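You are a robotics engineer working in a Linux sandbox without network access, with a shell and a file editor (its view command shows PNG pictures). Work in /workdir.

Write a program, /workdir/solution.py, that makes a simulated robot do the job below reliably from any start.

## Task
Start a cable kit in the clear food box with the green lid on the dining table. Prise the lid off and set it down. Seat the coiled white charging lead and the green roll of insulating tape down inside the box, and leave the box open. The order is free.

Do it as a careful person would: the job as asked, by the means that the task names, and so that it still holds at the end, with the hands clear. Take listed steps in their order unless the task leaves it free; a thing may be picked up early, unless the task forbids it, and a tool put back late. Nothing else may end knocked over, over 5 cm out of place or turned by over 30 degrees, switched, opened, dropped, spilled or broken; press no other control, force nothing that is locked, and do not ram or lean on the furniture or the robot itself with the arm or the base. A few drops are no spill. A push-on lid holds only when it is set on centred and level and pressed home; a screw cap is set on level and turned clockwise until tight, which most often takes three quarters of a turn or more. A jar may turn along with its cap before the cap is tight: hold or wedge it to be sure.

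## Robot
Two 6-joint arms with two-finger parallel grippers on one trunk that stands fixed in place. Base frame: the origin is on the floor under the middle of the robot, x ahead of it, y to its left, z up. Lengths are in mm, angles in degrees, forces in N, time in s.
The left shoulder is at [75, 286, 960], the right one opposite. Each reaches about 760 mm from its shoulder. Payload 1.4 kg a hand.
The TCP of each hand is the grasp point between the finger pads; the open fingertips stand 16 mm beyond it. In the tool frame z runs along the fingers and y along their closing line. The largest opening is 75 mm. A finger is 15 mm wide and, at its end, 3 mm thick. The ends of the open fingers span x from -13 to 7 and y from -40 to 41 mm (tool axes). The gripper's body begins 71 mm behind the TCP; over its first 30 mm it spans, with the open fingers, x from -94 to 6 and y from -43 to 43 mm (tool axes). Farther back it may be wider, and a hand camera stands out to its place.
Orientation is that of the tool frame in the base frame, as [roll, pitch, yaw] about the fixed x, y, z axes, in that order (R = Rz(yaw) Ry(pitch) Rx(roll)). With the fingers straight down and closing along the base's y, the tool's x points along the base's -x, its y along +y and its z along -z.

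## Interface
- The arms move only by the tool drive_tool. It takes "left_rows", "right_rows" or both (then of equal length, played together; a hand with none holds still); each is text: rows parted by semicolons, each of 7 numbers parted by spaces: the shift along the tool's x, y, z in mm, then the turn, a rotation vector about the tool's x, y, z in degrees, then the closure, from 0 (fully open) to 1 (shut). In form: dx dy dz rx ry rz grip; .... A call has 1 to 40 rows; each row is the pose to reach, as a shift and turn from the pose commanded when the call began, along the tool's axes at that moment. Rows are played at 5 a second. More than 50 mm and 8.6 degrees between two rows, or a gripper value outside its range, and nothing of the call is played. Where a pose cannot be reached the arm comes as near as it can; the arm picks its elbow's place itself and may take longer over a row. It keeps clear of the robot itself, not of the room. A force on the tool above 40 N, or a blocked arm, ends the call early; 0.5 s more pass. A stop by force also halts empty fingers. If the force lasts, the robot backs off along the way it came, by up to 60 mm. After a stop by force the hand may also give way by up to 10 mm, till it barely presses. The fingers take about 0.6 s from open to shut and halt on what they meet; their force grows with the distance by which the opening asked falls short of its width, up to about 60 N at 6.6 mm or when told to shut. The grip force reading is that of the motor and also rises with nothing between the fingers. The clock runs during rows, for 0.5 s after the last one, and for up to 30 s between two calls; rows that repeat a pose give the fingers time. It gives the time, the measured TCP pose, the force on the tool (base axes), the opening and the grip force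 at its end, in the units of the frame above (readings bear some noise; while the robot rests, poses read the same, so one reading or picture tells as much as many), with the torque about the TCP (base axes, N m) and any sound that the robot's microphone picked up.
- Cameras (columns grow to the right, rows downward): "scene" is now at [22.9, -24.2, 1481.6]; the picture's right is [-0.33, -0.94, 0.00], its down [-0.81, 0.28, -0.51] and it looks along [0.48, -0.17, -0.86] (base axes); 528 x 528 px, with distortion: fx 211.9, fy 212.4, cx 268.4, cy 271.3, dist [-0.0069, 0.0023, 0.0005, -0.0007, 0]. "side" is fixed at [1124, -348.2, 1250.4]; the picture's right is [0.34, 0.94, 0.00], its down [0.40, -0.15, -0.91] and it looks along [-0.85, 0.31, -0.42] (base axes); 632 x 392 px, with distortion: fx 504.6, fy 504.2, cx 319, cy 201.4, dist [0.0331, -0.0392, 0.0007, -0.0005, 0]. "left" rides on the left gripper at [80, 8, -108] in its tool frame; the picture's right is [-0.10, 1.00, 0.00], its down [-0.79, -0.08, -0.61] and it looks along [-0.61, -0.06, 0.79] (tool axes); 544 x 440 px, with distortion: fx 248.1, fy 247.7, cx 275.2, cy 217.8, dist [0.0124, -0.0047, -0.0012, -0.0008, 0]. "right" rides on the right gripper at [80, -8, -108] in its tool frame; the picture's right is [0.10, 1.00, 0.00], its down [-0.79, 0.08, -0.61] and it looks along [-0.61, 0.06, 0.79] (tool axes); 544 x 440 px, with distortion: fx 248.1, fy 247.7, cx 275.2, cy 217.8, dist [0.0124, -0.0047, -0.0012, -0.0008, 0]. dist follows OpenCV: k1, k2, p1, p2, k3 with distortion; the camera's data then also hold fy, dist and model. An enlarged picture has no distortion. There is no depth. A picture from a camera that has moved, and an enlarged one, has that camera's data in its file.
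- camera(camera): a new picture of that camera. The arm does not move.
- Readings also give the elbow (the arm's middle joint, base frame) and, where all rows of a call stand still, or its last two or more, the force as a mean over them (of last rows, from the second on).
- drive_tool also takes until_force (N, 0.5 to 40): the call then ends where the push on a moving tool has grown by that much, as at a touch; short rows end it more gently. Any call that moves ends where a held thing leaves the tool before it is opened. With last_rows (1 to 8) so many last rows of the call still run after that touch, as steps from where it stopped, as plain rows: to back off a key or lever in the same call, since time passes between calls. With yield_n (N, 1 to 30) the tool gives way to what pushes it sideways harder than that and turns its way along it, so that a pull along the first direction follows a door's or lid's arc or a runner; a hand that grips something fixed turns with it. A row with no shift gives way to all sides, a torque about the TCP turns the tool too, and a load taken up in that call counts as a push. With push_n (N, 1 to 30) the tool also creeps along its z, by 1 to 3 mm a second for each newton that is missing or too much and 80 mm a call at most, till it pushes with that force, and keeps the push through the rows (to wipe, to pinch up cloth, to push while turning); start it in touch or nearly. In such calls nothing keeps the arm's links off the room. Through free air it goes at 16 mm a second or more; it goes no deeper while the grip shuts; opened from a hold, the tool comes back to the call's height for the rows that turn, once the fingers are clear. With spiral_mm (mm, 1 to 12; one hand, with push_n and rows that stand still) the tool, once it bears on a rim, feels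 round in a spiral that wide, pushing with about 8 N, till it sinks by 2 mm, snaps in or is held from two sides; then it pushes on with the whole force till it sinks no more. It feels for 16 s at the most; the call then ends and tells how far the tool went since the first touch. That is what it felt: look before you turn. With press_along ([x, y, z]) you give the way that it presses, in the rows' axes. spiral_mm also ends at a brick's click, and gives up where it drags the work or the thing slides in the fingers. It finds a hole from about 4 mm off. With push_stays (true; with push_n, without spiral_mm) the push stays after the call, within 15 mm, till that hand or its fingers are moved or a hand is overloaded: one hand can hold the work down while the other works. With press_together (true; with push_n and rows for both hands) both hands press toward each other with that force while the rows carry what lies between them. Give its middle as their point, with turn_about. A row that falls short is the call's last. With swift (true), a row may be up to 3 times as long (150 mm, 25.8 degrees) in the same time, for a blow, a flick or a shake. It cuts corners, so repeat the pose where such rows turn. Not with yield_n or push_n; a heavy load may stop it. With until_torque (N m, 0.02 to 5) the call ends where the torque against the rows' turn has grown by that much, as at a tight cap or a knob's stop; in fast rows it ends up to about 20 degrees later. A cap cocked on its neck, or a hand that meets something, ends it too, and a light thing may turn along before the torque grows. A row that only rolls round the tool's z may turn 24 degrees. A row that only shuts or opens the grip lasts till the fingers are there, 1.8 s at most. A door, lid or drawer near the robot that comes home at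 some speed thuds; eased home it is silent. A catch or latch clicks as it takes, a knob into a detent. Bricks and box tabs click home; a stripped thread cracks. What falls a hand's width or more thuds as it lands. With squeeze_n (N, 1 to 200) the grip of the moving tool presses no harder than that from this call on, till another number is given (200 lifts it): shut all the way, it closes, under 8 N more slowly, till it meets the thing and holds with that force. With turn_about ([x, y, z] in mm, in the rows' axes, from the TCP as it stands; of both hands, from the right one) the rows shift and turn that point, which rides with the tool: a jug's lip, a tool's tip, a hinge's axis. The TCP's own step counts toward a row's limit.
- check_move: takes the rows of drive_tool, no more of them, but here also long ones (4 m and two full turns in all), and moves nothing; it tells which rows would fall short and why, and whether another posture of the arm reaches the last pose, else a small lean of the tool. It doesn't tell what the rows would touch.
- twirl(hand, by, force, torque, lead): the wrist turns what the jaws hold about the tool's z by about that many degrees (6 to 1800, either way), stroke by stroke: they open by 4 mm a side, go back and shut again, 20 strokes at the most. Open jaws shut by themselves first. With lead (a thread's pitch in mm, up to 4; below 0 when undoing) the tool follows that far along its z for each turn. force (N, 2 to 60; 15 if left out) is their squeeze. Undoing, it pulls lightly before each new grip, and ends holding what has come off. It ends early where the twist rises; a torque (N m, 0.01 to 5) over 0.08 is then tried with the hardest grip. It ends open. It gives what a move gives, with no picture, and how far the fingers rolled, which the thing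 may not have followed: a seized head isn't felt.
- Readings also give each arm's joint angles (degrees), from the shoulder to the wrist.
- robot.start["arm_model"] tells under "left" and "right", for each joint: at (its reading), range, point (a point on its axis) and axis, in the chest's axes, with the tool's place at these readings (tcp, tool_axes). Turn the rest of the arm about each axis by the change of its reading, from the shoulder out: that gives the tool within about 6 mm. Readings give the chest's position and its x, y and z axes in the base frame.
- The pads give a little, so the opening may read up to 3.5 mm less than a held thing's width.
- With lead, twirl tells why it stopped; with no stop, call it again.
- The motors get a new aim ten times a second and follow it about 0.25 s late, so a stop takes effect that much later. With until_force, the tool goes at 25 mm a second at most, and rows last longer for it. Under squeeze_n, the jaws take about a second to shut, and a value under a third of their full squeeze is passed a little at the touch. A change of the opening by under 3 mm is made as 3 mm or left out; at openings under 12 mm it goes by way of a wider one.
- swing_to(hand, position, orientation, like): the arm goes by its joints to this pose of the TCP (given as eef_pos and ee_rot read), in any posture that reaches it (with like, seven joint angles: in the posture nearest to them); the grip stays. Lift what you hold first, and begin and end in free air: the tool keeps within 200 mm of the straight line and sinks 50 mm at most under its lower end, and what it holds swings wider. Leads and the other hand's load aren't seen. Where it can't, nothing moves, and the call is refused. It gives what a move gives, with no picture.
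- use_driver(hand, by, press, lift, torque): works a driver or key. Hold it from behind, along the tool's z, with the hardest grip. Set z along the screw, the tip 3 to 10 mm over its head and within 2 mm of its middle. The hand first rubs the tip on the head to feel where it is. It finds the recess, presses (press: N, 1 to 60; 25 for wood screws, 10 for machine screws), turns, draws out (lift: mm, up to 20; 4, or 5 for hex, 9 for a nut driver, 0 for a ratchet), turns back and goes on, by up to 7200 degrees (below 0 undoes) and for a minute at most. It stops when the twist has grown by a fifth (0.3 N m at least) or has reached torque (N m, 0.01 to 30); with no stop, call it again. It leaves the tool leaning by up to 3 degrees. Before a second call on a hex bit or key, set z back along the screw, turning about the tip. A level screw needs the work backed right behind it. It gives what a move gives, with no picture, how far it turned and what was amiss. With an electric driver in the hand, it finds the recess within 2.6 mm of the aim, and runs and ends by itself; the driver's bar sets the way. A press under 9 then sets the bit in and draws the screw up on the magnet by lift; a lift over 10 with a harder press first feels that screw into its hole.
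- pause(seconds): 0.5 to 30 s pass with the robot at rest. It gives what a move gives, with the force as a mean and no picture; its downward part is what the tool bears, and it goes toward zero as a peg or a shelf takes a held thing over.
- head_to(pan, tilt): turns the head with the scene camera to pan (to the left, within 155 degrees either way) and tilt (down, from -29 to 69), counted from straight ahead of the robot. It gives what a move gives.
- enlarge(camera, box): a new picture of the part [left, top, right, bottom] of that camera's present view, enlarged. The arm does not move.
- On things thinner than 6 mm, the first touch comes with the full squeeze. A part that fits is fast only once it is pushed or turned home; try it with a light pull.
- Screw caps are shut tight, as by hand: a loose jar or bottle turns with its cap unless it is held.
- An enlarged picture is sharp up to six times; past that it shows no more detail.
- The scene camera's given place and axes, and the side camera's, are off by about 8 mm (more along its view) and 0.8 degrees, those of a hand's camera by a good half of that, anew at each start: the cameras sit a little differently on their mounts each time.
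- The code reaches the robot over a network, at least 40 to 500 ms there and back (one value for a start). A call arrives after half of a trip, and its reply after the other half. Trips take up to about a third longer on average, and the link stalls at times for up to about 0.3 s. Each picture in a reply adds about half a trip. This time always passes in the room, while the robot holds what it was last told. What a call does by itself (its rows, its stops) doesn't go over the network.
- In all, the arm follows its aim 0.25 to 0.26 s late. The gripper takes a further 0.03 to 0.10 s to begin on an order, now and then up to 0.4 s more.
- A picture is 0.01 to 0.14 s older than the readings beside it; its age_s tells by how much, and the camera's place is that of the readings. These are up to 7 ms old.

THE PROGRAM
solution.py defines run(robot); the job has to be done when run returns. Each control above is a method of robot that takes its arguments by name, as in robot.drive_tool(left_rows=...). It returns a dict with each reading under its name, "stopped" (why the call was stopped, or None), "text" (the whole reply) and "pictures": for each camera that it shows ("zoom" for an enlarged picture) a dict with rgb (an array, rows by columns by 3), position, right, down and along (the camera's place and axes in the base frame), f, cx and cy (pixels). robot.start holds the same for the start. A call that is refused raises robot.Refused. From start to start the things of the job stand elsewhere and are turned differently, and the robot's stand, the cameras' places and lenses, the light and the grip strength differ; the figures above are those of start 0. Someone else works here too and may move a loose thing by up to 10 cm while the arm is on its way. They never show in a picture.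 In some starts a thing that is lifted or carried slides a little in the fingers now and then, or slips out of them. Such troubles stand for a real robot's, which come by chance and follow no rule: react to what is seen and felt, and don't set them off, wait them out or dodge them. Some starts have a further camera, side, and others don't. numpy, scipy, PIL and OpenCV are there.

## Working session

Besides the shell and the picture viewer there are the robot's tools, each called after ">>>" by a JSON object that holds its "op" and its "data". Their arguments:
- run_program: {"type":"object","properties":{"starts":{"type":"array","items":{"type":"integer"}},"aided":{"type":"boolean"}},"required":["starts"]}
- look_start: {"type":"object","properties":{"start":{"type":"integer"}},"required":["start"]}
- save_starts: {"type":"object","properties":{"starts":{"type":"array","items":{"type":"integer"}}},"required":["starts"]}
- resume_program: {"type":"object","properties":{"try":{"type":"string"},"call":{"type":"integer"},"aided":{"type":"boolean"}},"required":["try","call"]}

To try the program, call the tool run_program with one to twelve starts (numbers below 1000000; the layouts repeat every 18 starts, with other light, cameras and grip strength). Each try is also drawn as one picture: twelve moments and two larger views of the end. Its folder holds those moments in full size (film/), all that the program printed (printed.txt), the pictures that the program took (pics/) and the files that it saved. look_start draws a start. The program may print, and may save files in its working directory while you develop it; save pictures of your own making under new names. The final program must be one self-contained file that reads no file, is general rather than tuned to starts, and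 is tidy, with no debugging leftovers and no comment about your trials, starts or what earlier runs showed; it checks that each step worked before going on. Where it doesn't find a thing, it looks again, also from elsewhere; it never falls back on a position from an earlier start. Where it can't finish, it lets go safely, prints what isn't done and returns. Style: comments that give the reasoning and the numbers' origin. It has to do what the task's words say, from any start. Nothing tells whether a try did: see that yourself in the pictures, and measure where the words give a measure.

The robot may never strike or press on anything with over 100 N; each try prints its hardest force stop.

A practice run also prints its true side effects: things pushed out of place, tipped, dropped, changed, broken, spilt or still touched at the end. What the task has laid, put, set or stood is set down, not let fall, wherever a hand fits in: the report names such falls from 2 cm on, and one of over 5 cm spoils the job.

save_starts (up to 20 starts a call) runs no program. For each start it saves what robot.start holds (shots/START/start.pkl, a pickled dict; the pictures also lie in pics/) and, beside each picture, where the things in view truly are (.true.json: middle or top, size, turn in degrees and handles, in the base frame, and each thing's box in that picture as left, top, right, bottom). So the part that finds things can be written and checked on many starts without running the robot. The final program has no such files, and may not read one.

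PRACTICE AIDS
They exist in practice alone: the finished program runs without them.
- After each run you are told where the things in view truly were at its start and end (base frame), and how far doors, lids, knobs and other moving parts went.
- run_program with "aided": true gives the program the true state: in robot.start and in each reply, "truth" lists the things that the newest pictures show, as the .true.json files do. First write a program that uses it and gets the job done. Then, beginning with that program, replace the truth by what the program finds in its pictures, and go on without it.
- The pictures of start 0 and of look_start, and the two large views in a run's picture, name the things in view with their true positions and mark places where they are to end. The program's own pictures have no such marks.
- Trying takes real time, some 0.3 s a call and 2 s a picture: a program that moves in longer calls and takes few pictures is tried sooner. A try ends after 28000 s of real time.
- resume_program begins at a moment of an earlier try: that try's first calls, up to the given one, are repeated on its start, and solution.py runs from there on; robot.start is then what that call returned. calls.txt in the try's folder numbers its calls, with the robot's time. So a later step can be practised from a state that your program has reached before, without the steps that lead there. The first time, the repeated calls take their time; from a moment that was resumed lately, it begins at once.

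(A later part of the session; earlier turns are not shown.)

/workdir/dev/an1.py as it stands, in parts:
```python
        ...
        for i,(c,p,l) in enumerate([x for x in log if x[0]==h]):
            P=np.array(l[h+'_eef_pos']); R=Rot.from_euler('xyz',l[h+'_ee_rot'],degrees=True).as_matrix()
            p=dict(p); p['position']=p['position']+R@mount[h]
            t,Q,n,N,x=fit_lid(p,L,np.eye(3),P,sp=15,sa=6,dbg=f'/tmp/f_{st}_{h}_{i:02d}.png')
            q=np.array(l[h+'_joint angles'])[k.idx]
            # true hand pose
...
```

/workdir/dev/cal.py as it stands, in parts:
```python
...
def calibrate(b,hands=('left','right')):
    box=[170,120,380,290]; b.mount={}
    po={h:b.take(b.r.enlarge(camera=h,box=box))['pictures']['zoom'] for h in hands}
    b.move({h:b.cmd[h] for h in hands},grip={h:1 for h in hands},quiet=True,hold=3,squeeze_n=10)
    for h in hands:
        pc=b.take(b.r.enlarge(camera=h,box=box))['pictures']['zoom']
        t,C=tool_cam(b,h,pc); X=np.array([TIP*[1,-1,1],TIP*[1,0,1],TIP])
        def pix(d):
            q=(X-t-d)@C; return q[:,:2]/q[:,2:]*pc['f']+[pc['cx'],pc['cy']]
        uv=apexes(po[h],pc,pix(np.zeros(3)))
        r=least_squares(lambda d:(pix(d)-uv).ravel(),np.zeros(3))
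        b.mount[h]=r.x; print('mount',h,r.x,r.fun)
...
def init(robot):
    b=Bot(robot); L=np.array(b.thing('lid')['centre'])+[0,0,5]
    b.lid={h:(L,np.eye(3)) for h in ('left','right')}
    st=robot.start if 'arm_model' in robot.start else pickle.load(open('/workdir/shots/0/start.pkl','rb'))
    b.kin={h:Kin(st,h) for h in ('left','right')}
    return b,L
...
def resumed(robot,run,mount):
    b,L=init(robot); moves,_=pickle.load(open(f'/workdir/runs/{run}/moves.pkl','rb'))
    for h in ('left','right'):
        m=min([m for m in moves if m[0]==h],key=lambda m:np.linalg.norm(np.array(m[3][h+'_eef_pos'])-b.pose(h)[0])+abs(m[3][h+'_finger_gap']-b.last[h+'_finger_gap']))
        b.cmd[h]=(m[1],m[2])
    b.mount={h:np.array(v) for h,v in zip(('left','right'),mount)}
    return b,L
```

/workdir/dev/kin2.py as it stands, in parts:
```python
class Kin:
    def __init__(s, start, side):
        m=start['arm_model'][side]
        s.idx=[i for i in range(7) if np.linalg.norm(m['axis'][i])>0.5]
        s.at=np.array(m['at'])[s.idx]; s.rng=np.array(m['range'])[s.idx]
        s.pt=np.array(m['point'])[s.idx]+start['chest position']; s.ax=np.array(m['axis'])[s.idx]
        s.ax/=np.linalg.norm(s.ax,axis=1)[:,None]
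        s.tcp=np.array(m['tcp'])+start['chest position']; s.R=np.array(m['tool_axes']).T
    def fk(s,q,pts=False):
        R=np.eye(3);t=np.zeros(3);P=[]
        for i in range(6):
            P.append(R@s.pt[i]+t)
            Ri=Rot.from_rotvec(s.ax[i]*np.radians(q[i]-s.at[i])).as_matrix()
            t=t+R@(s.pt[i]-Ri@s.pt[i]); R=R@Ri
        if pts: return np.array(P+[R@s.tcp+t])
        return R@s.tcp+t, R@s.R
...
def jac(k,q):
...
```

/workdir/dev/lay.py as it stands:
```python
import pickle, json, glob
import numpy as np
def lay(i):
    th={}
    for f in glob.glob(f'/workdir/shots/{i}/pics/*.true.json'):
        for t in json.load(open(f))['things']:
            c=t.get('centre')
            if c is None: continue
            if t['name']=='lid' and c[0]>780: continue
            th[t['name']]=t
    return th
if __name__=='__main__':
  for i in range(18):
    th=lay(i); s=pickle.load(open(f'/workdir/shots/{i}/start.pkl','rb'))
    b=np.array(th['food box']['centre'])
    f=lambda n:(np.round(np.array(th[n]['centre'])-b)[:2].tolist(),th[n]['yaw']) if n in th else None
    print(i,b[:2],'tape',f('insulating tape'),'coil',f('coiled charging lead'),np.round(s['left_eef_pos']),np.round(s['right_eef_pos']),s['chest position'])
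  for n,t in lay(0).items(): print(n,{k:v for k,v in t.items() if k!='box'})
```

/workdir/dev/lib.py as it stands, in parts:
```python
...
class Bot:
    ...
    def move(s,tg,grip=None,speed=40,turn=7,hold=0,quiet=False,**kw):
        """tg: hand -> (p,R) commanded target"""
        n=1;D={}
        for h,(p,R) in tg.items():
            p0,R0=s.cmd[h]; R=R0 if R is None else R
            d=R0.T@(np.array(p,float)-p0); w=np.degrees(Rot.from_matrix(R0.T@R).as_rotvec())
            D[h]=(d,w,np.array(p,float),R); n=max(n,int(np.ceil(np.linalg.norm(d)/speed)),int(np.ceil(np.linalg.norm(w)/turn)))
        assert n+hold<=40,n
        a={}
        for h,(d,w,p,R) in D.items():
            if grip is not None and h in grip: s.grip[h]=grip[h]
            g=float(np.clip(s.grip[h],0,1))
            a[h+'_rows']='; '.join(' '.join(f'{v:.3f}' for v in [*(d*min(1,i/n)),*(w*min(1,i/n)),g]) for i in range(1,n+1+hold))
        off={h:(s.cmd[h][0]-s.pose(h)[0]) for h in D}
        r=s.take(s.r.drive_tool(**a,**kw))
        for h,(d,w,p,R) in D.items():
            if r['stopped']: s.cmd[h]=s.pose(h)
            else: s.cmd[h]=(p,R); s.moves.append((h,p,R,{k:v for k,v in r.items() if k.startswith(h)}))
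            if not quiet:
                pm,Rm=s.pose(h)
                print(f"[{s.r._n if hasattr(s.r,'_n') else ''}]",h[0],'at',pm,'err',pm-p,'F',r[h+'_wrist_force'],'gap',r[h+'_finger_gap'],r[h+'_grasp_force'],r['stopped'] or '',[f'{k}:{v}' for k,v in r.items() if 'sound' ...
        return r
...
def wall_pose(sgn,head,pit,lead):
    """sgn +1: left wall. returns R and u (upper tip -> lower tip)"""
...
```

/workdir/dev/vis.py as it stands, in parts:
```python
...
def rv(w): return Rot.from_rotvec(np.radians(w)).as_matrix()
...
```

```bash
cd /workdir/dev; cat > an2.py <<'E'
exec(open('lib.py').read());exec(open('vis.py').read());exec(open('kin2.py').read())
from lay import lay
D=pickle.load(open('/tmp/an1.pkl','rb'))
def grav(k,q):
    P=k.fk(q,pts=True); J=jac(k,q); A=J[3:].T
    # point masses: upper arm, forearm, wrist, hand
    ms=[(1,(P[1]+P[2])/2,1.0),(2,(P[2]+P[3])/2,1.0),(3,P[4],.4),(5,P[5]*.6+P[6]*.4,.8)]
    tau=np.zeros(6)
    for j0,c,m in ms:
        for j in range(j0+1): tau[j]+=A[j]@np.cross((c-P[j])/1000,[0,0,-9.81*m])
    return tau
for (st,h),(rows,start) in D.items():
    k=Kin(start,h); L=np.array(lay(st)['lid']['centre'])+[0,0,5]
    rows=[r for r in rows if np.linalg.norm(r[3]-r[1])<30]
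    G=[grav(k,r[0]) for r in rows]
    for mode in range(4):
        def res(x,rep=False):
            o=[];
            for r,g in zip(rows,G):
                q,P,R,Pt,Rt=r[:5]
                dq=x[:6].copy()
                if mode>=1: dq+=x[6:12]*g/np.array([80,80,80,10,10,10])*57.3
                if mode>=2: dq+=x[12:18]*np.tanh(r[8]/.2)
                p0,R0=k.fk(q); p1,R1=k.fk(q+dq); dR=R1@R0.T; Rm=dR@R; Pm=P+p1-p0
                if mode==3: Pm=Pm+Rm@x[18:21]; Rm=Rm@rv(x[21:24])
                e1=Rm.T@(L-Pm)-Rt.T@(L-Pt); e2=np.degrees(Rot.from_matrix(Rm@Rt.T).as_rotvec())
                o.append(np.r_[e1/1.5,e2/.6] if not rep else np.r_[e1,e2])
            if rep: return np.array(o)
            return np.r_[np.ravel(o),x[:6]/3,x[6:12]/.5,x[12:18]/.5,x[18:21]/3,x[21:]/.7]
        r=least_squares(res,np.zeros(24),loss='soft_l1'); e=res(r.x,True)
        print(st,h[0],mode,'rms',np.sqrt((e**2).mean(0)),'off',r.x[:6],'flex',r.x[6:12]*10,'bl',r.x[12:18]*10,r.x[18:] if mode==3 else '')
E
python3 an2.py
```

```text
2 l 0 rms [2.  2.5 2.6 0.3 0.3 0.5] off [-0.9  1.6 -1.4  4.1 -0.5 -1.2] flex [0. 0. 0. 0. 0. 0.] bl [0. 0. 0. 0. 0. 0.] 
2 l 1 rms [1.8 2.2 1.7 0.4 0.3 0.5] off [-0.9  2.6 -1.1  3.9 -0.4 -1.4] flex [ 0.  -2.1 -1.8  0.6 -2.4  1.6] bl [0. 0. 0. 0. 0. 0.] 
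2 l 2 rms [1.2 1.9 1.4 0.4 0.3 0.4] off [-0.9  2.5 -1.6  4.  -0.4 -1.5] flex [ 0.  -1.8 -0.5  0.5 -2.5  0.2] bl [-2.3 -0.9 -0.6 -1.  -2.4 -1. ] 
2 l 3 rms [1.1 1.8 0.9 0.4 0.2 0.4] off [-0.8  2.2 -1.8  4.1 -0.3 -1.3] flex [ 0.  -1.6 -0.8  1.1 -2.2  0. ] bl [-2.2 -0.4 -0.5 -0.9 -1.6 -1.4] [ 2.5  0.4  2.5  0.3 -0.   0. ]
2 r 0 rms [3.1 3.9 3.4 0.7 0.2 0.8] off [ 0.3  3.8 -2.5  4.2  1.1 -2.4] flex [0. 0. 0. 0. 0. 0.] bl [0. 0. 0. 0. 0. 0.] 
2 r 1 rms [2.  3.3 2.9 0.4 0.3 0.8] off [ 0.7  4.3 -2.8  3.6  2.5 -2.1] flex [ 0.  -2.6 -0.3  2.3 -4.6  3.9] bl [0. 0. 0. 0. 0. 0.] 
2 r 2 rms [1.7 2.8 2.7 0.4 0.3 0.7] off [ 0.5  4.5 -2.7  3.7  2.3 -2.3] flex [ 0.  -2.7 -1.   2.3 -4.8  4. ] bl [-2.7 -0.1 -0.7 -1.  -2.8 -0.9] 
2 r 3 rms [1.5 2.3 2.7 0.3 0.4 0.7] off [-0.1  4.  -2.3  4.5  1.7 -2.5] flex [-0.  -3.7 -2.5  2.2 -3.   3.2] bl [-2.3  0.5 -0.  -1.3 -1.5 -0.5] [ 2.   1.3  4.8  0.2  0.3 -0.2]
5 l 0 rms [1.6 1.7 1.8 0.3 0.4 0.6] off [-2.2 -0.7  0.6  1.2 -4.5  1.3] flex [0. 0. 0. 0. 0. 0.] bl [0. 0. 0. 0. 0. 0.] 
5 l 1 rms [1.6 1.7 1.7 0.3 0.4 0.6] off [-2.2 -0.7  1.5  0.9 -4.4  1.2] flex [-0.   0.3 -3.2  1.2 -0.5 -1.5] bl [0. 0. 0. 0. 0. 0.] 
5 l 2 rms [1.2 1.7 1.2 0.3 0.5 0.5] off [-2.2 -0.9  0.6  1.1 -4.6  1.1] flex [ 0.   0.8 -1.1  1.   0.2 -1.3] bl [-1.9 -1.6 -0.6 -1.1 -1.   1. ] 
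5 l 3 rms [0.8 1.8 1.  0.2 0.3 0.3] off [-1.9 -0.2 -0.6  1.3 -3.9  1.2] flex [ 0.   0.3  1.   0.7 -0.8 -1. ] bl [-1.8 -1.1 -0.4 -0.1 -1.   0.5] [ 1.8  0.4 -1.1  0.6 -0.5 -0.1]
5 r 0 rms [2.6 1.9 3.3 0.5 0.4 0.7] off [ 0.   1.2 -1.   3.6  1.7  0.6] flex [0. 0. 0. 0. 0. 0.] bl [0. 0. 0. 0. 0. 0.] 
5 r 1 rms [1.8 1.1 3.6 0.4 0.3 0.7] off [ 0.2  1.6 -1.   2.7  2.4  0.8] flex [ 0.  -0.8 -0.3  1.9 -3.4  4.1] bl [0. 0. 0. 0. 0. 0.] 
5 r 2 rms [1.4 1.1 3.5 0.5 0.3 0.6] off [ 0.2  1.6 -1.3  2.7  2.3  0.8] flex [ 0.  -1.   0.5  1.8 -2.9  3. ] bl [-1.1  0.4  0.1 -0.6 -1.6 -1.4] 
5 r 3 rms [1.1 0.9 3.  0.5 0.4 0.6] off [-0.1  1.8 -0.8  1.9  2.1  0.7] flex [-0.  -1.5  0.5  1.9 -2.9  3.1] bl [-1.1  0.4 -0.4 -0.7 -0.6 -2.2] [-0.5  1.9 -1.1  0.1  0.5 -0. ]
16 l 0 rms [1.5 1.8 1.4 0.2 0.2 0.2] off [-0.5  0.6 -0.7  2.3 -0.5 -3. ] flex [0. 0. 0. 0. 0. 0.] bl [0. 0. 0. 0. 0. 0.] 
16 l 1 rms [1.  1.7 1.1 0.2 0.2 0.3] off [-0.4  1.3 -1.4  2.3 -0.3 -3. ] flex [ 0.  -1.3  1.6  0.2 -2.   1.9] bl [0. 0. 0. 0. 0. 0.] 
16 l 2 rms [0.8 1.4 1.1 0.2 0.2 0.3] off [-0.4  1.2 -1.4  2.3 -0.3 -3. ] flex [-0.  -1.3  1.6 -0.  -2.1  0.7] bl [-1.3  0.1  0.1 -0.2 -1.  -2.2] 
16 l 3 rms [0.6 1.4 1.1 0.2 0.2 0.2] off [-0.5  0.7 -0.9  2.2 -0.6 -3. ] flex [-0.  -0.2 -0.5  0.8 -1.6  0.1] bl [-1.8 -0.5  0.4 -0.1 -0.8 -1.7] [ 0.8  0.6  0.6 -0.4 -0.1  0.1]
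16 r 0 rms [1.6 1.7 2.5 0.2 0.2 0.4] off [-0.1 -0.6  0.4  1.1  0.6  0.1] flex [0. 0. 0. 0. 0. 0.] bl [0. 0. 0. 0. 0. 0.] 
16 r 1 rms [1.4 1.9 2.4 0.2 0.2 0.4] off [ 0.  -1.   0.4  0.6  0.6  0.2] flex [-0.   0.9 -0.1  1.3  0.6  0.6] bl [0. 0. 0. 0. 0. 0.] 
16 r 2 rms [1.3 1.6 2.2 0.2 0.2 0.4] off [-0.  -1.1  0.2  0.6  0.6  0.1] flex [0.  1.3 0.2 1.5 0.4 0.4] bl [-2.  -0.4  0.1  0.6 -1.4 -1.6] 
16 r 3 rms [0.9 1.1 2.1 0.2 0.2 0.4] off [ 0.  -0.8 -0.2  0.3  0.5  0.3] flex [ 0.   0.8  1.2  1.4  0.8 -0.3] bl [-2.  -0.3  0.2  0.4 -0.  -1.7] [ 1.4 -0.4 -0.8  0.   0.3  0. ]
```

```bash
cd /workdir/dev; cat > an3.py <<'E'
exec(open('lib.py').read());exec(open('vis.py').read());exec(open('kin2.py').read())
def cloud(g,sg=1):
    P=[]
    for z in np.arange(16,-63,-6.):
        x0=np.interp(-z,[-16,15,40,48,62],[-7,-34,-62,-90,-90]); t=3+(16-z)*19/80
        for x in np.linspace(x0,7,6):
            for y in (g/2,g/2+t): P+=[(x,y,z),(x,-y,z)]
    for x in np.linspace(-94,6,6):
        for y in (-43,43):
            for z in (-71,-101): P.append((x,y,z))
    for z in (-101,-135,-170,-200):
        for a in np.arange(12)*np.pi/6: P.append((-44+33*np.cos(a),33*np.sin(a),z))
    return np.array(P)
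for h in (30,36,42,48,55,65):
    for p in (5,10,15,20,25,30):
        R,u=wall_pose(1,h,p,8); g=10
        tl=R@[7,0,16]-u*(g/2+3)
        P=cloud(g)@R.T-tl+[0,64,60]
        e=R@np.array([0,-19/80,-1.]) ; slope=np.degrees(np.arctan2(e[2],e[1]))
        low=P[P[:,2]<25]; c=R@[80,8,-118]-tl+[0,64,60]
        print(h,p,'slope %.0f'%slope,'u',u*100,'min z %.0f'%P[:,2].min(),'low x/y',(low[:,:2].min(0).round(),low[:,:2].max(0).round()) if len(low) else '','cam',c.round())
E
python3 an3.py
```

```text
30 5 slope 31 u [-17.9 -13.9 -97.4] min z -3 low x/y (array([-113.,  101.]), array([-17., 202.])) cam [-153.   66.   71.]
30 10 slope 37 u [-27.4 -13.9 -95.2] min z 1 low x/y (array([-96., 118.]), array([-22., 201.])) cam [-151.   65.   87.]
30 15 slope 43 u [-36.5 -13.9 -92. ] min z 6 low x/y (array([-83., 134.]), array([-27., 201.])) cam [-148.   63.  101.]
30 20 slope 48 u [-45.1 -13.9 -88.2] min z 12 low x/y (array([-81., 151.]), array([-32., 200.])) cam [-143.   61.  115.]
30 25 slope 52 u [-53.1 -13.9 -83.6] min z 19 low x/y (array([-63., 185.]), array([-63., 185.])) cam [-137.   58.  129.]
30 30 slope 56 u [-60.4 -13.9 -78.5] min z 27 low x/y  cam [-130.   55.  141.]
36 5 slope 27 u [-20.6 -13.9 -96.9] min z -5 low x/y (array([-130.,  109.]), array([ -6., 208.])) cam [-152.   82.   73.]
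36 10 slope 33 u [-30.6 -13.9 -94.2] min z -2 low x/y (array([-87., 124.]), array([-12., 206.])) cam [-150.   81.   89.]
36 15 slope 38 u [-40.1 -13.9 -90.5] min z 2 low x/y (array([-83., 140.]), array([-18., 205.])) cam [-146.   79.  105.]
36 20 slope 43 u [-48.9 -13.9 -86.1] min z 8 low x/y (array([-71., 155.]), array([-24., 205.])) cam [-141.   76.  119.]
36 25 slope 47 u [-56.8 -13.9 -81.1] min z 15 low x/y (array([-63., 171.]), array([-30., 188.])) cam [-135.   72.  133.]
36 30 slope 51 u [-64.  -13.9 -75.5] min z 22 low x/y (array([-62., 187.]), array([-62., 187.])) cam [-127.   68.  146.]
42 5 slope 24 u [-23.8 -13.9 -96.1] min z -8 low x/y (array([-115.,  116.]), array([  5., 232.])) cam [-149.   98.   75.]
42 10 slope 30 u [-34.6 -13.9 -92.8] min z -6 low x/y (array([-79., 130.]), array([ -2., 209.])) cam [-146.   96.   92.]
42 15 slope 35 u [-44.4 -13.9 -88.5] min z -2 low x/y (array([-74., 136.]), array([ -9., 208.])) cam [-142.   94.  109.]
42 20 slope 39 u [-53.4 -13.9 -83.4] min z 4 low x/y (array([-70., 158.]), array([-17., 208.])) cam [-137.   90.  124.]
42 25 slope 44 u [-61.3 -13.9 -77.8] min z 10 low x/y (array([-68., 161.]), array([-24., 207.])) cam [-130.   86.  138.]
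42 30 slope 48 u [-68.3 -13.9 -71.7] min z 18 low x/y (array([-56., 176.]), array([-31., 188.])) cam [-122.   81.  151.]
48 5 slope 22 u [-27.9 -13.9 -95. ] min z -11 low x/y (array([-120.,  122.]), array([ 19., 263.])) cam [-144.  113.   78.]
48 10 slope 27 u [-39.4 -13.9 -90.9] min z -10 low x/y (array([-71., 127.]), array([ 14., 210.])) cam [-141.  111.   96.]
48 15 slope 32 u [-49.7 -13.9 -85.6] min z -6 low x/y (array([-66., 127.]), array([  7., 210.])) cam [-137.  108.  114.]
48 20 slope 36 u [-58.8 -13.9 -79.7] min z -1 low x/y (array([-62., 136.]), array([  0., 210.])) cam [-131.  104.  129.]
48 25 slope 40 u [-66.6 -13.9 -73.3] min z 6 low x/y (array([-61., 160.]), array([-19., 209.])) cam [-124.   99.  144.]
48 30 slope 44 u [-73.1 -13.9 -66.8] min z 14 low x/y (array([-59., 161.]), array([-26., 189.])) cam [-116.   93.  157.]
55 5 slope 20 u [-34.1 -13.9 -93. ] min z -16 low x/y (array([-99., 116.]), array([ 30., 273.])) cam [-137.  130.   83.]
55 10 slope 24 u [-46.7 -13.9 -87.3] min z -15 low x/y (array([-62., 116.]), array([ 27., 219.])) cam [-133.  128.  103.]
55 15 slope 29 u [-57.5 -13.9 -80.6] min z -12 low x/y (array([-57., 117.]), array([ 20., 210.])) cam [-127.  124.  121.]
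55 20 slope 33 u [-66.5 -13.9 -73.4] min z -7 low x/y (array([-55., 126.]), array([ 13., 210.])) cam [-121.  119.  137.]
55 25 slope 37 u [-73.7 -13.9 -66.2] min z 0 low x/y (array([-55., 135.]), array([ -2., 210.])) cam [-113.  113.  151.]
55 30 slope 41 u [-79.4 -13.9 -59.2] min z 9 low x/y (array([-63., 160.]), array([ -9., 210.])) cam [-105.  106.  164.]
65 5 slope 17 u [-47.8 -13.9 -86.7] min z -26 low x/y (array([-71., 104.]), array([ 46., 288.])) cam [-120.  153.   94.]
65 10 slope 21 u [-62.  -13.9 -77.2] min z -26 low x/y (array([-55., 105.]), array([ 47., 261.])) cam [-114.  150.  116.]
65 15 slope 25 u [-72.6 -13.9 -67.4] min z -22 low x/y (array([-51., 106.]), array([ 38., 206.])) cam [-107.  145.  134.]
65 20 slope 29 u [-80.1 -13.9 -58.3] min z -14 low x/y (array([-51., 115.]), array([ 30., 208.])) cam [-99. 139. 150.]
65 25 slope 32 u [-85.3 -13.9 -50.3] min z -5 low x/y (array([-60., 124.]), array([ 22., 209.])) cam [-91. 131. 164.]
65 30 slope 36 u [-89.  -13.9 -43.3] min z 6 low x/y (array([-61., 143.]), array([ -1., 210.])) cam [-83. 123. 175.]
```

```bash
mkdir -p /workdir/src; cd /workdir/src; cat > 10_geometry.py <<'E'
"""Opens the food box, lays its lid on the table and seats the coiled lead and the tape in the box.

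Lengths are in mm, angles in degrees, forces in N. A pose is a pair (position, matrix of axes).
"""
import itertools

import cv2
import numpy as np
from scipy import ndimage
from scipy.optimize import least_squares
from scipy.spatial import ConvexHull
from scipy.spatial.transform import Rotation

UP = np.array([0.0, 0.0, 1.0])
WIDEST = 75.0  # the largest opening of a hand


class Trouble(Exception):
    """A step cannot be finished."""


# ---------------------------------------------------------------- geometry

def turn(vector):
    """The matrix of a rotation vector."""
    return cv2.Rodrigues(np.radians(np.asarray(vector, float)))[0]


def turn_of(matrix):
    """The rotation vector of a matrix."""
    return np.degrees(Rotation.from_matrix(matrix).as_rotvec())


def length(vector):
    return float(np.linalg.norm(vector))


def unit(vector):
    return np.asarray(vector, float) / length(vector)


def level(heading):
    """The level unit vector of a heading."""
    return turn(UP * heading)[:, 0]


def heading_of(vector):
    return float(np.degrees(np.arctan2(vector[1], vector[0])))


def wrapped(angle, period=360):
    return (angle + period / 2) % period - period / 2


def aim(heading, pitch, roll=0):
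    """Tool axes with the fingers along a heading and pitched down; unrolled, they close level."""
    return turn(UP * heading) @ turn([0, 90 + pitch, 0]) @ turn(UP * roll)


def placed(pose, points):
    """Points given in the frame of a pose, in the frame that the pose is given in."""
    return pose[0] + np.asarray(points, float) @ pose[1].T


def within(pose, points):
    """The inverse of placed."""
    return (np.asarray(points, float) - pose[0]) @ pose[1]


def chain(outer, inner):
    return placed(outer, inner[0]), outer[1] @ inner[1]


def lying(x, y, z, yaw):
    """The pose of a thing that lies level."""
    return np.array([x, y, z], float), turn(UP * yaw)


def yaw_of(pose):
    return heading_of(pose[1][:, 0])


def tilt_of(pose):
    return float(np.degrees(np.arccos(np.clip(pose[1][2, 2], -1, 1))))


def ring(a, b, z, power=2.0, count=72):
    """Points of the level curve |x/a|^power + |y/b|^power = 1."""
    angles = np.arange(count) * 2 * np.pi / count
    c, s = np.cos(angles), np.sin(angles)
    radius = (abs(c) ** power + abs(s) ** power) ** (-1 / power)
    return np.c_[a * radius * c, b * radius * s, np.full(count, float(z))]


# The things' shapes, measured in pictures. The lid's frame is at the middle of its top, x along it.
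LID_A, LID_B, LID_THICK, SQUARENESS = 92.1, 67.6, 9.0, 4.9
LID = np.r_[ring(LID_A - 1, LID_B - 1, 0, SQUARENESS), ring(LID_A, LID_B, -1, SQUARENESS),
            ring(LID_A, LID_B, -8.5, SQUARENESS)]
SHUT_HEIGHT = 73.0  # the top of the shut box over the table
USUAL_TABLE = 760.0  # a dining table's height: a first guess, which the calibration refines


E
cat > 20_arm.py <<'E'
# ---------------------------------------------------------------- arms

# The joints' springs in N m per radian, from how far the tool yields to a known push.
JOINT_SPRING = np.array([80, 80, 80, 10, 10, 10.0])
JOINT_MARGIN = 3.0  # targets keep this far from the joints' ends, which leaves room for corrections
MM_PER_DEGREE = 3.0  # weighs a turn against a shift where a pose is not fully in reach


class Arm:
    """One arm. Its joints truly stand at their readings plus `offset`, which calibration finds."""

    def __init__(self, start, side):
        model = start["arm_model"][side]
        chest = np.array(start["chest position"], float), np.array(start["chest axes"], float).T
        self.side, self.sign = side, 1 if side == "left" else -1
        self.real = [i for i, axis in enumerate(model["axis"]) if length(axis) > 0.5]
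        self.zero = np.array(model["at"], float)[self.real]
        self.low, self.high = np.array(model["range"], float)[self.real].T
        self.points = placed(chest, model["point"])[self.real]
        self.axes = np.array([unit(chest[1] @ model["axis"][i]) for i in self.real])
        self.tool = placed(chest, model["tcp"]), chest[1] @ Rotation.from_matrix(
            np.array(model["tool_axes"], float).T).as_matrix()
        self.offset = np.zeros(6)
        self.mount = np.zeros(3)  # the hand camera's true place less its given one, in tool axes
        self.read(start)
        self.command, self.gap_command = self.q.copy(), self.gap

    def read(self, reply):
        side = self.side
        self.reading = (np.array(reply[side + "_eef_pos"], float),
                        Rotation.from_euler("xyz", reply[side + "_ee_rot"], degrees=True).as_matrix())
        self.gap = reply[side + "_finger_gap"]
        # The pose is given more finely than the angles, so the angles are taken from it.
        angles = np.array(reply[side + "_joint angles"], float)[self.real]
        self.q = self.solve(self.reading, angles, np.zeros(6), -5)[0]

    def forward(self, q):
        """The tool's pose at these angles, and its shift and turn per radian of each joint."""
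        R, shift, points, axes = np.eye(3), np.zeros(3), [], []
        for point, axis, angle in zip(self.points, self.axes, q - self.zero):
            points.append(R @ point + shift)
            axes.append(R @ axis)
            step = turn(axis * angle)
            shift, R = shift + R @ (point - step @ point), R @ step
        pose = chain((shift, R), self.tool)
        return pose, np.r_[np.cross(axes, pose[0] - np.array(points)).T, np.transpose(axes)]

    def solve(self, pose, q, offset, margin):
        """Damped Newton steps to the angles that come nearest to a pose; gives them and the miss."""
        low, high = self.low + margin, self.high - margin
        q = np.clip(q, low, high)
        for _ in range(40):
            (p, R), J = self.forward(q + offset)
            error = np.r_[pose[0] - p, turn_of(pose[1] @ R.T) * MM_PER_DEGREE]
            J = np.r_[np.radians(J[:3]), J[3:] * MM_PER_DEGREE]
            free = np.ones(6)
            for _ in range(2):  # the second pass leaves out the joints that press on their ends
                A = J * free
                step = np.linalg.solve(A.T @ A + 0.01 * np.eye(6), A.T @ error)
                free = free * ~(((q <= low) & (step < 0)) | ((q >= high) & (step > 0)))
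            if abs(step).max() < 0.005:
                break
            q = np.clip(q + step * min(1, 20 / abs(step).max()), low, high)
        return q, length(error)

    def angles(self, pose, near=None):
        """The readings at which the tool truly has a pose, or comes nearest to it."""
        return self.solve(pose, self.q if near is None else near, self.offset, JOINT_MARGIN)[0]

    def reaches(self, pose):
        return self.solve(pose, self.zero, self.offset, JOINT_MARGIN)[1] < 0.5

    def pose_at(self, q):
        return self.forward(q + self.offset)[0]

    @property
    def pose(self):
        return self.pose_at(self.q)

    def line(self, pose, speed):
        """Angles along the straight way from the present command to a pose, one set for each row."""
        p, R = self.pose_at(self.command)
        shift, spin = pose[0] - p, turn_of(pose[1] @ R.T)
        count = int(max(length(shift) / speed, length(spin) / min(7, speed / 3))) + 1
        path = [self.command]
        for part in np.arange(1, count + 1) / count:
            path.append(self.angles((p + shift * part, turn(spin * part) @ R), path[-1]))
        return path

    def pressing(self, pose, force, point):
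        """The command at which the springs hold the tool at a pose while its point pushes so."""
        q = self.angles(pose)
        (_, R), J = self.forward(q + self.offset)
        torque = (J[:3].T @ force + J[3:].T @ np.cross(R @ point, force)) / 1000
        return q + np.degrees(torque / JOINT_SPRING)

    def row(self, q, origin):
        p, R = self.forward(q)[0]
        return np.r_[within(origin, p), turn_of(origin[1].T @ R)]

    def rows(self, path):
        """The rows of drive_tool for angles along a way."""
        origin = self.forward(self.command)[0]
        grip = float(np.clip(1 - self.gap_command / WIDEST, 0, 1))
        return "; ".join(" ".join(f"{v:.3f}" for v in [*self.row(q, origin), grip]) for q in path)

    def row_sized(self, a, b):
        """Whether the step between two sets of angles is within a row's 50 mm and 8.6 degrees."""
        step = self.row(b, self.forward(a)[0])
        return length(step[:3]) < 47 and length(step[3:]) < 8.2


def resampled(path, count):
    """That many evenly spread steps along a way, without its beginning."""
    path = np.array(path)
    at = np.arange(1, count + 1) * (len(path) - 1) / count
    return np.array([np.interp(at, np.arange(len(path)), column) for column in path.T]).T


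class Body:
    """Both arms and the cameras, in the terms of the calibrated room."""

    def __init__(self, robot):
        self.robot = robot
        self.left, self.right = self.arms = [Arm(robot.start, side) for side in ("left", "right")]
        self.head_error = np.zeros(6)  # the scene camera's true shift and turn from its given pose
        self.table = USUAL_TABLE
        self.sounds = ""

    def call(self, name, **arguments):
        reply = getattr(self.robot, name)(**arguments)
        self.sounds += str(reply.get("heard") or "")
        if "left_eef_pos" in reply:
            for arm in self.arms:
                arm.read(reply)
        return reply

    def play(self, paths, hold=0, **options):
        """Drives arms along ways of angles, together. False if the robot stopped by itself."""
        paths = {arm: np.clip(path, arm.low + 0.5, arm.high - 0.5) for arm, path in paths.items()}
        count = max(len(path) for path in paths.values()) - 1
        while True:
            steps = {arm: resampled(path, count) for arm, path in paths.items()}
            if all(arm.row_sized(a, b) for arm, path in steps.items()
                   for a, b in zip([paths[arm][0], *path], path)):
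                break
            count += 1 + count // 4
        steps = {arm: np.r_[path, np.repeat(path[-1:], hold, 0)] for arm, path in steps.items()}
        for first in range(0, count + hold, 40):
            part = {arm: path[first:first + 40] for arm, path in steps.items()}
            reply = self.call("drive_tool", **options,
                              **{arm.side + "_rows": arm.rows(path) for arm, path in part.items()})
            for arm, path in part.items():
                arm.command = arm.q.copy() if reply["stopped"] else path[-1]
            if reply["stopped"]:
                return False
        return True

    def go(self, targets, speed=30, exact=False):
        """Moves tools straight to poses, `speed` mm a row. Friction leaves a tool some millimetres
        short; with `exact`, what is missing is added to the command, twice at the most."""
        if not self.play({arm: arm.line(pose, speed) for arm, pose in targets.items()}):
            raise Trouble("an arm met something on its way")
        goals = {arm: arm.command.copy() for arm in targets}
        for _ in range(2 if exact else 0):
            off = {arm: q for arm, q in goals.items() if length(arm.pose_at(q)[0] - arm.pose[0]) > 1.5}
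            if off:
                self.ease({arm: arm.command + q - arm.q for arm, q in off.items()})

    def ease(self, commands, rows=2, hold=1):
        """Moves the commands to other angles, joint by joint."""
        paths = {arm: np.linspace(arm.command, q, rows + 1) for arm, q in commands.items()}
        if not self.play(paths, hold):
            raise Trouble("an arm met something on its way")

    def shift(self, arm, by, **how):
        """Moves a tool by that much from where it is."""
        self.go({arm: (arm.pose[0] + by, arm.pose[1])}, **how)

    def grip(self, gaps, squeeze=200):
        """Sets the fingers' openings with the arms at rest."""
        for arm, gap in gaps.items():
            arm.gap_command = gap
        self.play({arm: [arm.command] * 2 for arm in gaps}, hold=2, squeeze_n=squeeze)

    def look(self, arm=None, box=None):
        """A new view from a hand's camera or, with no arm, the head's; with a box, enlarged."""
        name = arm.side if arm else "scene"
        if box is None:
            picture = self.call("camera", camera=name)["pictures"][name]
        else:
            picture = self.call("enlarge", camera=name, box=[int(v) for v in box])["pictures"]["zoom"]
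        return View(self, picture, arm)

    def look_closely(self, view, point, radius):
        """An enlarged view of that much around a point, from the camera that took a whole view."""
        height, width = view.rgb.shape[:2]
        # An enlargement is sharp up to six times.
        part = np.clip(2 * radius * view.focal / length(point - view.pose[0]) / height, 1 / 6, 1)
        half = np.array([width, height]) * part / 2
        middle = np.clip(view.pixels(point), half, [width, height] - half)
        return self.look(view.arm, [*(middle - half), *(middle + half)])


E
cat > 30_vision.py <<'E'
# ---------------------------------------------------------------- pictures

FINE = 248.0  # a hand camera's focal length: misfits are counted in its pixels


class View:
    """A picture with its camera's place, which follows later changes of the calibration."""

    def __init__(self, body, picture, arm):
        self.body, self.arm, self.rgb, self.focal = body, arm, picture["rgb"], picture["f"]
        self.matrix = np.array([[picture["f"], 0, picture["cx"]],
                                [0, picture.get("fy", picture["f"]), picture["cy"]], [0, 0, 1.0]])
        self.distortion = np.array(picture.get("dist", [0] * 5), float)
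        axes = np.array([picture["right"], picture["down"], picture["along"]], float).T
        self.given = np.array(picture["position"], float), Rotation.from_matrix(axes).as_matrix()
        if arm:
            self.q = arm.q.copy()
            self.on_tool = within(arm.reading, self.given[0]), arm.reading[1].T @ self.given[1]

    @property
    def pose(self):
        if self.arm:
            return chain(self.arm.pose_at(self.q), (self.on_tool[0] + self.arm.mount, self.on_tool[1]))
        error = self.body.head_error
        return self.given[0] + error[:3], turn(error[3:]) @ self.given[1]

    def pixels(self, points):
        """Where points of the room show. Those beside or behind the camera land outside the picture."""
        local = within(self.pose, points)
        flat = np.clip(local[..., :2] / np.maximum(local[..., 2:], 1e-3), -2.5, 2.5).reshape(-1, 2)
        x, y = flat.T
        k1, k2, p1, p2, k3 = self.distortion[:5]
        r2 = np.minimum(x * x + y * y, 3.0)
        radial = 1 + r2 * (k1 + r2 * (k2 + r2 * k3))
        bent = np.c_[x * radial + 2 * p1 * x * y + p2 * (r2 + 2 * x * x),
                     y * radial + 2 * p2 * x * y + p1 * (r2 + 2 * y * y), np.ones_like(x)]
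        return (bent @ self.matrix.T)[:, :2].reshape(local.shape[:-1] + (2,))

    def slopes(self, pixels):
        """The rays of pixels, as x / z and y / z in the camera's axes."""
        pixels = np.asarray(pixels, np.float64).reshape(-1, 1, 2)
        return cv2.undistortPoints(pixels, self.matrix, self.distortion).reshape(-1, 2)

    def shows(self, points, border=3):
        pixels = self.pixels(points)
        return ((pixels >= border) & (pixels < np.array(self.rgb.shape[1::-1]) - border)).all(-1)

    def plan(self, middle, reach, grain):
        """The picture laid on the level plane through a point: the colours, the points they belong
        to, and which of them are in the picture."""
        steps = np.arange(-reach, reach + grain / 2, grain)
        points = middle + np.stack([*np.meshgrid(steps, steps), np.zeros((len(steps),) * 2)], -1)
        colours = cv2.remap(self.rgb, self.pixels(points).astype(np.float32), None, cv2.INTER_LINEAR)
        return colours, points, self.shows(points, 1)


def blobs(mask, least):
    """The connected parts of a mask with at least that many pixels, the largest first."""
    count, labels, stats, _ = cv2.connectedComponentsWithStats(mask.astype(np.uint8))
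    order = 1 + np.argsort(-stats[1:, cv2.CC_STAT_AREA])
    return [labels == i for i in order if stats[i, cv2.CC_STAT_AREA] >= least]


def green(rgb):
    """Where green outweighs both other colours. The 25 keeps the grain of dark parts from counting."""
    smooth = cv2.GaussianBlur(rgb.astype(np.float32), (0, 0), 0.7)
    excess = (smooth[..., 1] - np.maximum(smooth[..., 0], smooth[..., 2])) / (smooth[..., 1] + 25)
    return cv2.morphologyEx((excess > 0.07).astype(np.uint8), cv2.MORPH_OPEN, np.ones((3, 3)))


def border_points(rgb, mask):
    """Points of a blob's outer border, set to a fraction of a pixel where the colour is half way.
    Stretches along something black are left out: there a finger hides the true border."""
    contours, _ = cv2.findContours(mask.astype(np.uint8), cv2.RETR_EXTERNAL, cv2.CHAIN_APPROX_NONE)
    points = max(contours, key=len)[:, 0].astype(float)
    smooth = ndimage.gaussian_filter1d(points, 2.5, axis=0, mode="wrap")
    along = np.roll(smooth, -1, 0) - np.roll(smooth, 1, 0)
    outward = along[:, ::-1] * [-1, 1] / (np.linalg.norm(along, axis=1, keepdims=True) + 1e-9)
    keep = ((points > 5) & (points < np.array(mask.shape[::-1]) - 6)).all(1)
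    keep &= np.arange(len(points)) % max(2, len(points) // 200) == 0
    points, outward = points[keep], outward[keep]
    if not len(points):
        return points
    steps = np.arange(-3.5, 4.6, 0.5)
    across = (points[:, None] + steps[:, None] * outward[:, None]).astype(np.float32)
    colours = cv2.remap(rgb.astype(np.float32), across, None, cv2.INTER_LINEAR)
    inner, outer = colours[:, :3].mean(1, keepdims=True), colours[:, -3:].mean(1, keepdims=True)
    change = outer - inner
    outside = np.clip(((colours - inner) * change).sum(-1) / ((change ** 2).sum(-1) + 1e-6), 0, 1)
    points = points + (steps[-1] + 0.25 - outside.sum(1, keepdims=True) * 0.5) * outward
    return points[outer[:, 0].max(1) > 75]


def outline_misfit(camera, points, slopes):
    """How far rays pass outside the outline of a convex thing, in pixels of a hand camera."""
    local = within(camera, points)
    local = local[local[:, 2] > 8]
    if len(local) < 20:
        return np.full(len(slopes), FINE)
    sides = ConvexHull(local[:, :2] / local[:, 2:], qhull_options="QJ").equations
    return (slopes @ sides[:, :2].T + sides[:, 2]).max(1) * FINE


def green_border(view, points):
    """The rays to the border of the green that lies nearest to where a thing is expected."""
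    expected = np.zeros(view.rgb.shape[:2], np.uint8)
    cv2.fillConvexPoly(expected, cv2.convexHull(view.pixels(points).astype(np.int32)), 1)
    away = ndimage.distance_transform_edt(1 - expected)
    parts = blobs(green(view.rgb), max(40, expected.sum() / 30))[:5]
    far = [np.median(away[part]) for part in parts]
    border = [border_points(view.rgb, part) for part, d in zip(parts, far) if d < min(far) + 10]
    border = np.concatenate(border) if border else []
    return view.slopes(border) if len(border) >= 20 else None


def robust_fit(misfit, spread, scales=(8, 3, 1, 0.4)):
    """The changes that make most misfits small, each change being expected within its spread.
    The misfits that count are narrowed down step by step, so that stray points drop out."""
    def residuals(x, scale):
        d = misfit(x)
        return np.r_[0.5 * np.sign(d) * scale * np.sqrt(np.log1p((d / scale) ** 2)), x / spread]
    x = np.zeros(len(spread))
    for scale in scales:
        x = least_squares(residuals, x, args=(scale * 2,), x_scale=spread, max_nfev=20).x
    return x


def fit_green(view, shape, guess, spread, pivot=None):
    """Fits a convex green thing to its outline, beginning at a guess; `spread` tells how far that
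    may be off in shift and in turn about a pivot. Gives the pose and the rays that agree, or None."""
    slopes = green_border(view, placed(guess, shape))
    if slopes is None:
        return None
    camera, pivot = view.pose, guess[0] if pivot is None else pivot

    def moved(x):
        spin = turn(x[3:])
        return pivot + spin @ (guess[0] - pivot) + x[:3], spin @ guess[1]

    def misfit(x):
        return outline_misfit(camera, placed(moved(x), shape), slopes)

    x = robust_fit(misfit, np.array(spread, float))
    agree = abs(misfit(x)) < max(0.4, min(1.2, 1.5 * FINE / view.focal))
    return (moved(x), slopes[agree]) if agree.sum() >= max(20, 0.4 * len(slopes)) else None


def lid_in_plan(view, middle, reach, height):
    """A rough pose of the lid, if a green patch of its size lies at that height near a point."""
    grain = 3.0
    colours, points, _ = view.plan(np.r_[middle[:2], height - 4], reach, grain)
    for part in blobs(green(colours), 0.5 * 4 * LID_A * LID_B / grain ** 2):
        (x, y), (a, b), angle = cv2.minAreaRect(points[part][:, :2].astype(np.float32))
        if a < b:
            a, b, angle = b, a, angle + 90
        if abs(a - 2 * LID_A) < 30 and abs(b - 2 * LID_B) < 30:
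            return lying(x, y, height, wrapped(angle, 180))
    return None


E
cat > 40_calibration.py <<'E'
# ---------------------------------------------------------------- calibration

# The corner of a fingertip that its camera sees as the finger's apex, with the hand wide open.
APEX = np.array([4.0, 39.0, 16.0])
FINGER_BOX = [170, 120, 380, 290]  # the part of a hand's picture that holds both tips
WORK_MIDDLE = np.array([550.0, 0.0, 0.0])  # the middle of what both arms reach on a table


def finger_apexes(wide, shut, expected):
    """The pixels of the fingertips, from what changes between a wide and a shut hand."""
    a, b = (np.log(cv2.GaussianBlur(view.rgb.astype(np.float32), (0, 0), 1) + 20) for view in (wide, shut))
    # The exposure changes too: it is read off the background above the tips, where not burnt out.
    background = np.maximum(a, b).max(2) < np.log(250)
    background[len(background) * 2 // 3:] = False
    exposure = np.median((a - b)[background], axis=0) if background.any() else 0
    changed = (np.linalg.norm(a - b - exposure, axis=2) > 0.45).astype(np.uint8)
    changed = cv2.morphologyEx(changed, cv2.MORPH_OPEN, np.ones((3, 3)))
    zoom, apexes = wide.focal / FINE, []
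    for u, v in expected:
        left, top = int(max(u - 28 * zoom, 0)), int(max(v - 30 * zoom, 0))
        parts = blobs(changed[top:int(v + 30 * zoom), left:int(u + 28 * zoom)], 30)
        if not parts:
            return None
        rows, columns = np.nonzero(parts[0])
        apexes.append([left + columns[rows < rows.min() + 2 * zoom].mean(), top + rows.min()])
    return np.array(apexes)


def calibrate_mounts(body, arms):
    """Finds where each hand's camera truly sits from how it sees its own fingertips.
    Gives the arms for which the tips did not show clearly."""
    body.grip({arm: WIDEST for arm in arms})
    wide = {arm: body.look(arm, FINGER_BOX) for arm in arms}
    body.grip({arm: 0 for arm in arms})
    unsure = []
    for arm in arms:
        shut = body.look(arm, FINGER_BOX)
        tips = placed(arm.pose, APEX * [[1, -1, 1], [1, 0, 1], [1, 1, 1]])
        arm.mount = np.zeros(3)
        found = finger_apexes(wide[arm], shut, shut.pixels(tips))
        if found is not None:
            fit = least_squares(lambda d: (shut.pixels(tips - arm.pose[1] @ d) - found).ravel(), np.zeros(3))
            # The stated error is about 5 mm, and a good fit misses by a pixel of the whole picture.
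            if length(fit.x) < 22 and abs(fit.fun).max() < 1.5 * shut.focal / FINE:
                arm.mount = fit.x
                continue
        unsure.append(arm)
    body.grip({arm: WIDEST for arm in arms})
    return unsure


def viewing(arm, point, heading, slope, distance, roll=0):
    """The pose that shows a point to a hand's camera from that direction and distance, in the open
    part of the picture: 17 degrees from the tool's z, between the picture's edge and the fingers."""
    sight = aim(heading, slope, roll)
    axes = sight @ turn([0, 17, 0])
    return point - distance * sight[:, 2] - axes @ [80, 8 * arm.sign, -108], axes


def stand_back(body, arms=None):
    """Takes hands up and out to the sides, where they hide none of the table from the head."""
    arms = arms or body.arms
    height = body.table + 230
    low = {arm: (np.r_[arm.pose[0][:2], height - 60], arm.pose[1]) for arm in arms
           if arm.pose[0][2] < height - 80}
    if low:
        body.go(low)
    body.go({arm: (np.array([340, 410 * arm.sign, height]), aim(-30 * arm.sign, 55)) for arm in arms}, 40)


def find_lid(body, height):
    """The lid as the head sees it, lying level with its top at that height: pose, rays and view."""
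    whole = body.look()
    rough = lid_in_plan(whole, WORK_MIDDLE, 520, height)
    if rough is None:
        return None
    view = body.look_closely(whole, rough[0], 130)
    fit = fit_green(view, LID, rough, [20, 20, 0.1, 0.01, 0.01, 10])
    return fit and (*fit, view)


def adjust(body, lid, sightings):
    """Finds the joints' offsets, the head camera's error and the lid's true place together, so that
    all sightings of the level lid agree. Gives the lid and the worst sighting's misfit."""
    def apply(x):
        body.left.offset, body.right.offset, body.head_error = x[:6], x[6:12], x[12:18]
        return lying(*(lid[0] + x[18:21]), yaw_of(lid) + x[21])

    def misfits(x):
        points = placed(apply(x), LID)
        return [outline_misfit(view.pose, points, rays[::3]) for view, rays in sightings]

    # The stated errors: some degrees at the wrists, 8 mm and 0.8 degrees for the head's camera.
    spread = np.array([1.5, 1.5, 1.5, 3, 3, 3] * 2 + [8] * 3 + [0.8] * 3 + [25, 25, 4, 3])
    # The joints' play moves whole outlines by a pixel or two, so each counts as a few points only.
    weights = [(0.5 if view.arm else 4.0) * np.sqrt(30 / len(rays)) for view, rays in sightings]
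    fit = least_squares(lambda x: np.concatenate([w * d for w, d in zip(weights, misfits(x))] + [x / spread]),
                        np.zeros(22), x_scale=spread, max_nfev=25)
    worst = max(np.sqrt(np.mean(d ** 2)) for d in misfits(fit.x))
    return apply(fit.x), worst


def calibrate(body):
    """Each hand looks at the shut lid from four sides. Gives the lid's pose."""
    stand_back(body)
    for _ in range(3):
        seen = find_lid(body, body.table + SHUT_HEIGHT)
        if seen is None:
            raise Trouble("the green lid is nowhere to be seen")
        lid, rays, view = seen
        sightings = [(view, rays)]
        for heading, slope, distance, roll in ((65, 28, 380, 0), (55, 25, 290, 50),
                                               (25, 45, 330, -15), (50, 50, 350, 20)):
            body.go({arm: viewing(arm, lid[0] + [0, 25 * arm.sign, 0], -heading * arm.sign, slope,
                                  distance, -roll * arm.sign) for arm in body.arms}, 40)
            for arm in body.arms:
                view = body.look(arm)
                fit = fit_green(view, LID, lid, [15] * 3 + [5] * 3, arm.pose[0])
                if fit:
                    sightings.append((view, fit[1]))
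        lid, worst = adjust(body, lid, sightings)
        stand_back(body)
        # Outlines that cannot be made to agree mean that the box was moved in between.
        if worst < 4 and all(sum(view.arm is arm for view, _ in sightings) >= 3 for arm in body.arms):
            body.table = lid[0][2] - SHUT_HEIGHT
            return lid
        body.left.offset = body.right.offset = body.head_error = np.zeros(6)
    raise Trouble("the hands' cameras do not agree on where the lid is")


E
python3 - <<'E'
import pickle,time
src=''.join(open('/workdir/src/'+f).read() for f in ('10_geometry.py','20_arm.py','30_vision.py','40_calibration.py'))
exec(src)
np.set_printoptions(precision=1,suppress=True,linewidth=150)
class R: start=pickle.load(open('/workdir/shots/0/start.pkl','rb'))
b=Body(R)
print(aim(20,40,10)); 
import sys; sys.path.insert(0,'/workdir/dev'); import lib; print(lib.aim(20,40,10))
for L in ([480,50,833],[580,-50,833],[530,0,833],[480,-50,833]):
  for heading, slope, distance, roll in ((65, 28, 380, 0), (55, 25, 290, 50),(25, 45, 330, -15), (50, 50, 350, 20)):
    o=[]
    for arm in b.arms:
        P=viewing(arm,np.array(L)+[0,25*arm.sign,0],-heading*arm.sign,slope,distance,-roll*arm.sign)
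        t=time.time(); q,e=arm.solve(P,arm.zero,arm.offset,3); o+=[P[0],q.round(),round(e)]
    print(*o,round(time.time()-t,4))
E
```

```text
[[-0.7 -0.2  0.7]
 [-0.1  1.   0.3]
 [-0.8  0.1 -0.6]]
[[-0.7 -0.2  0.7]
 [-0.1  1.   0.3]
 [-0.8  0.1 -0.6]]
[387.1 255.2 991.6] [ -7.  -0. 107.  56.  48. -65.] 0 [ 387.1 -155.2  991.6] [ 13.  -3. 111.  40.  56. -42.] 0 0.0097
[427.6 200.9 933.8] [ -5.  19. 107.  35.  38.  -8.] 0 [ 427.6 -100.9  933.8] [ 11.  17. 111.  16.  45.  13.] 0 0.0092
[ 368.   105.9 1006. ] [ 37.   5.  96.  52. 100.  -3.] 0 [ 368.    -5.9 1006. ] [ 49.  21.  76.  59. 105.   7.] 0 0.0062
[ 415.9  163.6 1033. ] [ 15.  19.  70.  74.  72. -15.] 0 [ 415.9  -63.6 1033. ] [28. 28. 58. 73. 76. -1.] 0 0.0053
[487.1 155.2 991.6] [ 10.  19.  85.  46.  54. -46.] 0 [ 487.1 -255.2  991.6] [ -5.  21.  82.  58.  48. -63.] 0 0.0096
[527.6 100.9 933.8] [ 9. 38. 79. 29. 44. 11.] 0 [ 527.6 -200.9  933.8] [-4. 40. 74. 45. 38. -6.] 0 0.0102
[ 468.     5.9 1006. ] [ 40.  41.  44.  68. 101.  -1.] 0 [ 468.  -105.9 1006. ] [ 29.  24.  72.  56.  96. -11.] 0 0.0061
[ 515.9   63.6 1033. ] [23. 54. 16. 85. 74. -5.] 21 [ 515.9 -163.6 1033. ] [ 12.  46.  30.  85.  71. -17.] 13 0.0093
[437.1 205.2 991.6] [  3.   8.  99.  48.  51. -53.] 0 [ 437.1 -205.2  991.6] [  3.   8.  99.  48.  51. -53.] 0 0.0084
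[477.6 150.9 933.8] [ 3. 27. 96. 29. 41.  3.] 0 [ 477.6 -150.9  933.8] [ 3. 27. 96. 29. 41.  3.] 0 0.0067
[ 418.    55.9 1006. ] [ 39.  21.  76.  56. 101.  -2.] 0 [ 418.   -55.9 1006. ] [ 39.  21.  76.  56. 101.  -2.] 0 0.0061
[ 465.9  113.6 1033. ] [ 19.  38.  42.  82.  73. -10.] 0 [ 465.9 -113.6 1033. ] [ 19.  38.  42.  82.  73. -10.] 0 0.0067
[387.1 155.2 991.6] [ 13.  -3. 111.  40.  56. -42.] 0 [ 387.1 -255.2  991.6] [ -7.  -0. 107.  56.  48. -65.] 0 0.0109
[427.6 100.9 933.8] [ 11.  17. 111.  16.  45.  13.] 0 [ 427.6 -200.9  933.8] [ -5.  19. 107.  35.  38.  -8.] 0 0.0088
[ 368.     5.9 1006. ] [ 49.  21.  76.  59. 105.   7.] 0 [ 368.  -105.9 1006. ] [ 37.   5.  96.  52. 100.  -3.] 0 0.0026
[ 415.9   63.6 1033. ] [28. 28. 58. 73. 76. -1.] 0 [ 415.9 -163.6 1033. ] [ 15.  19.  70.  74.  72. -15.] 0 0.0041
```

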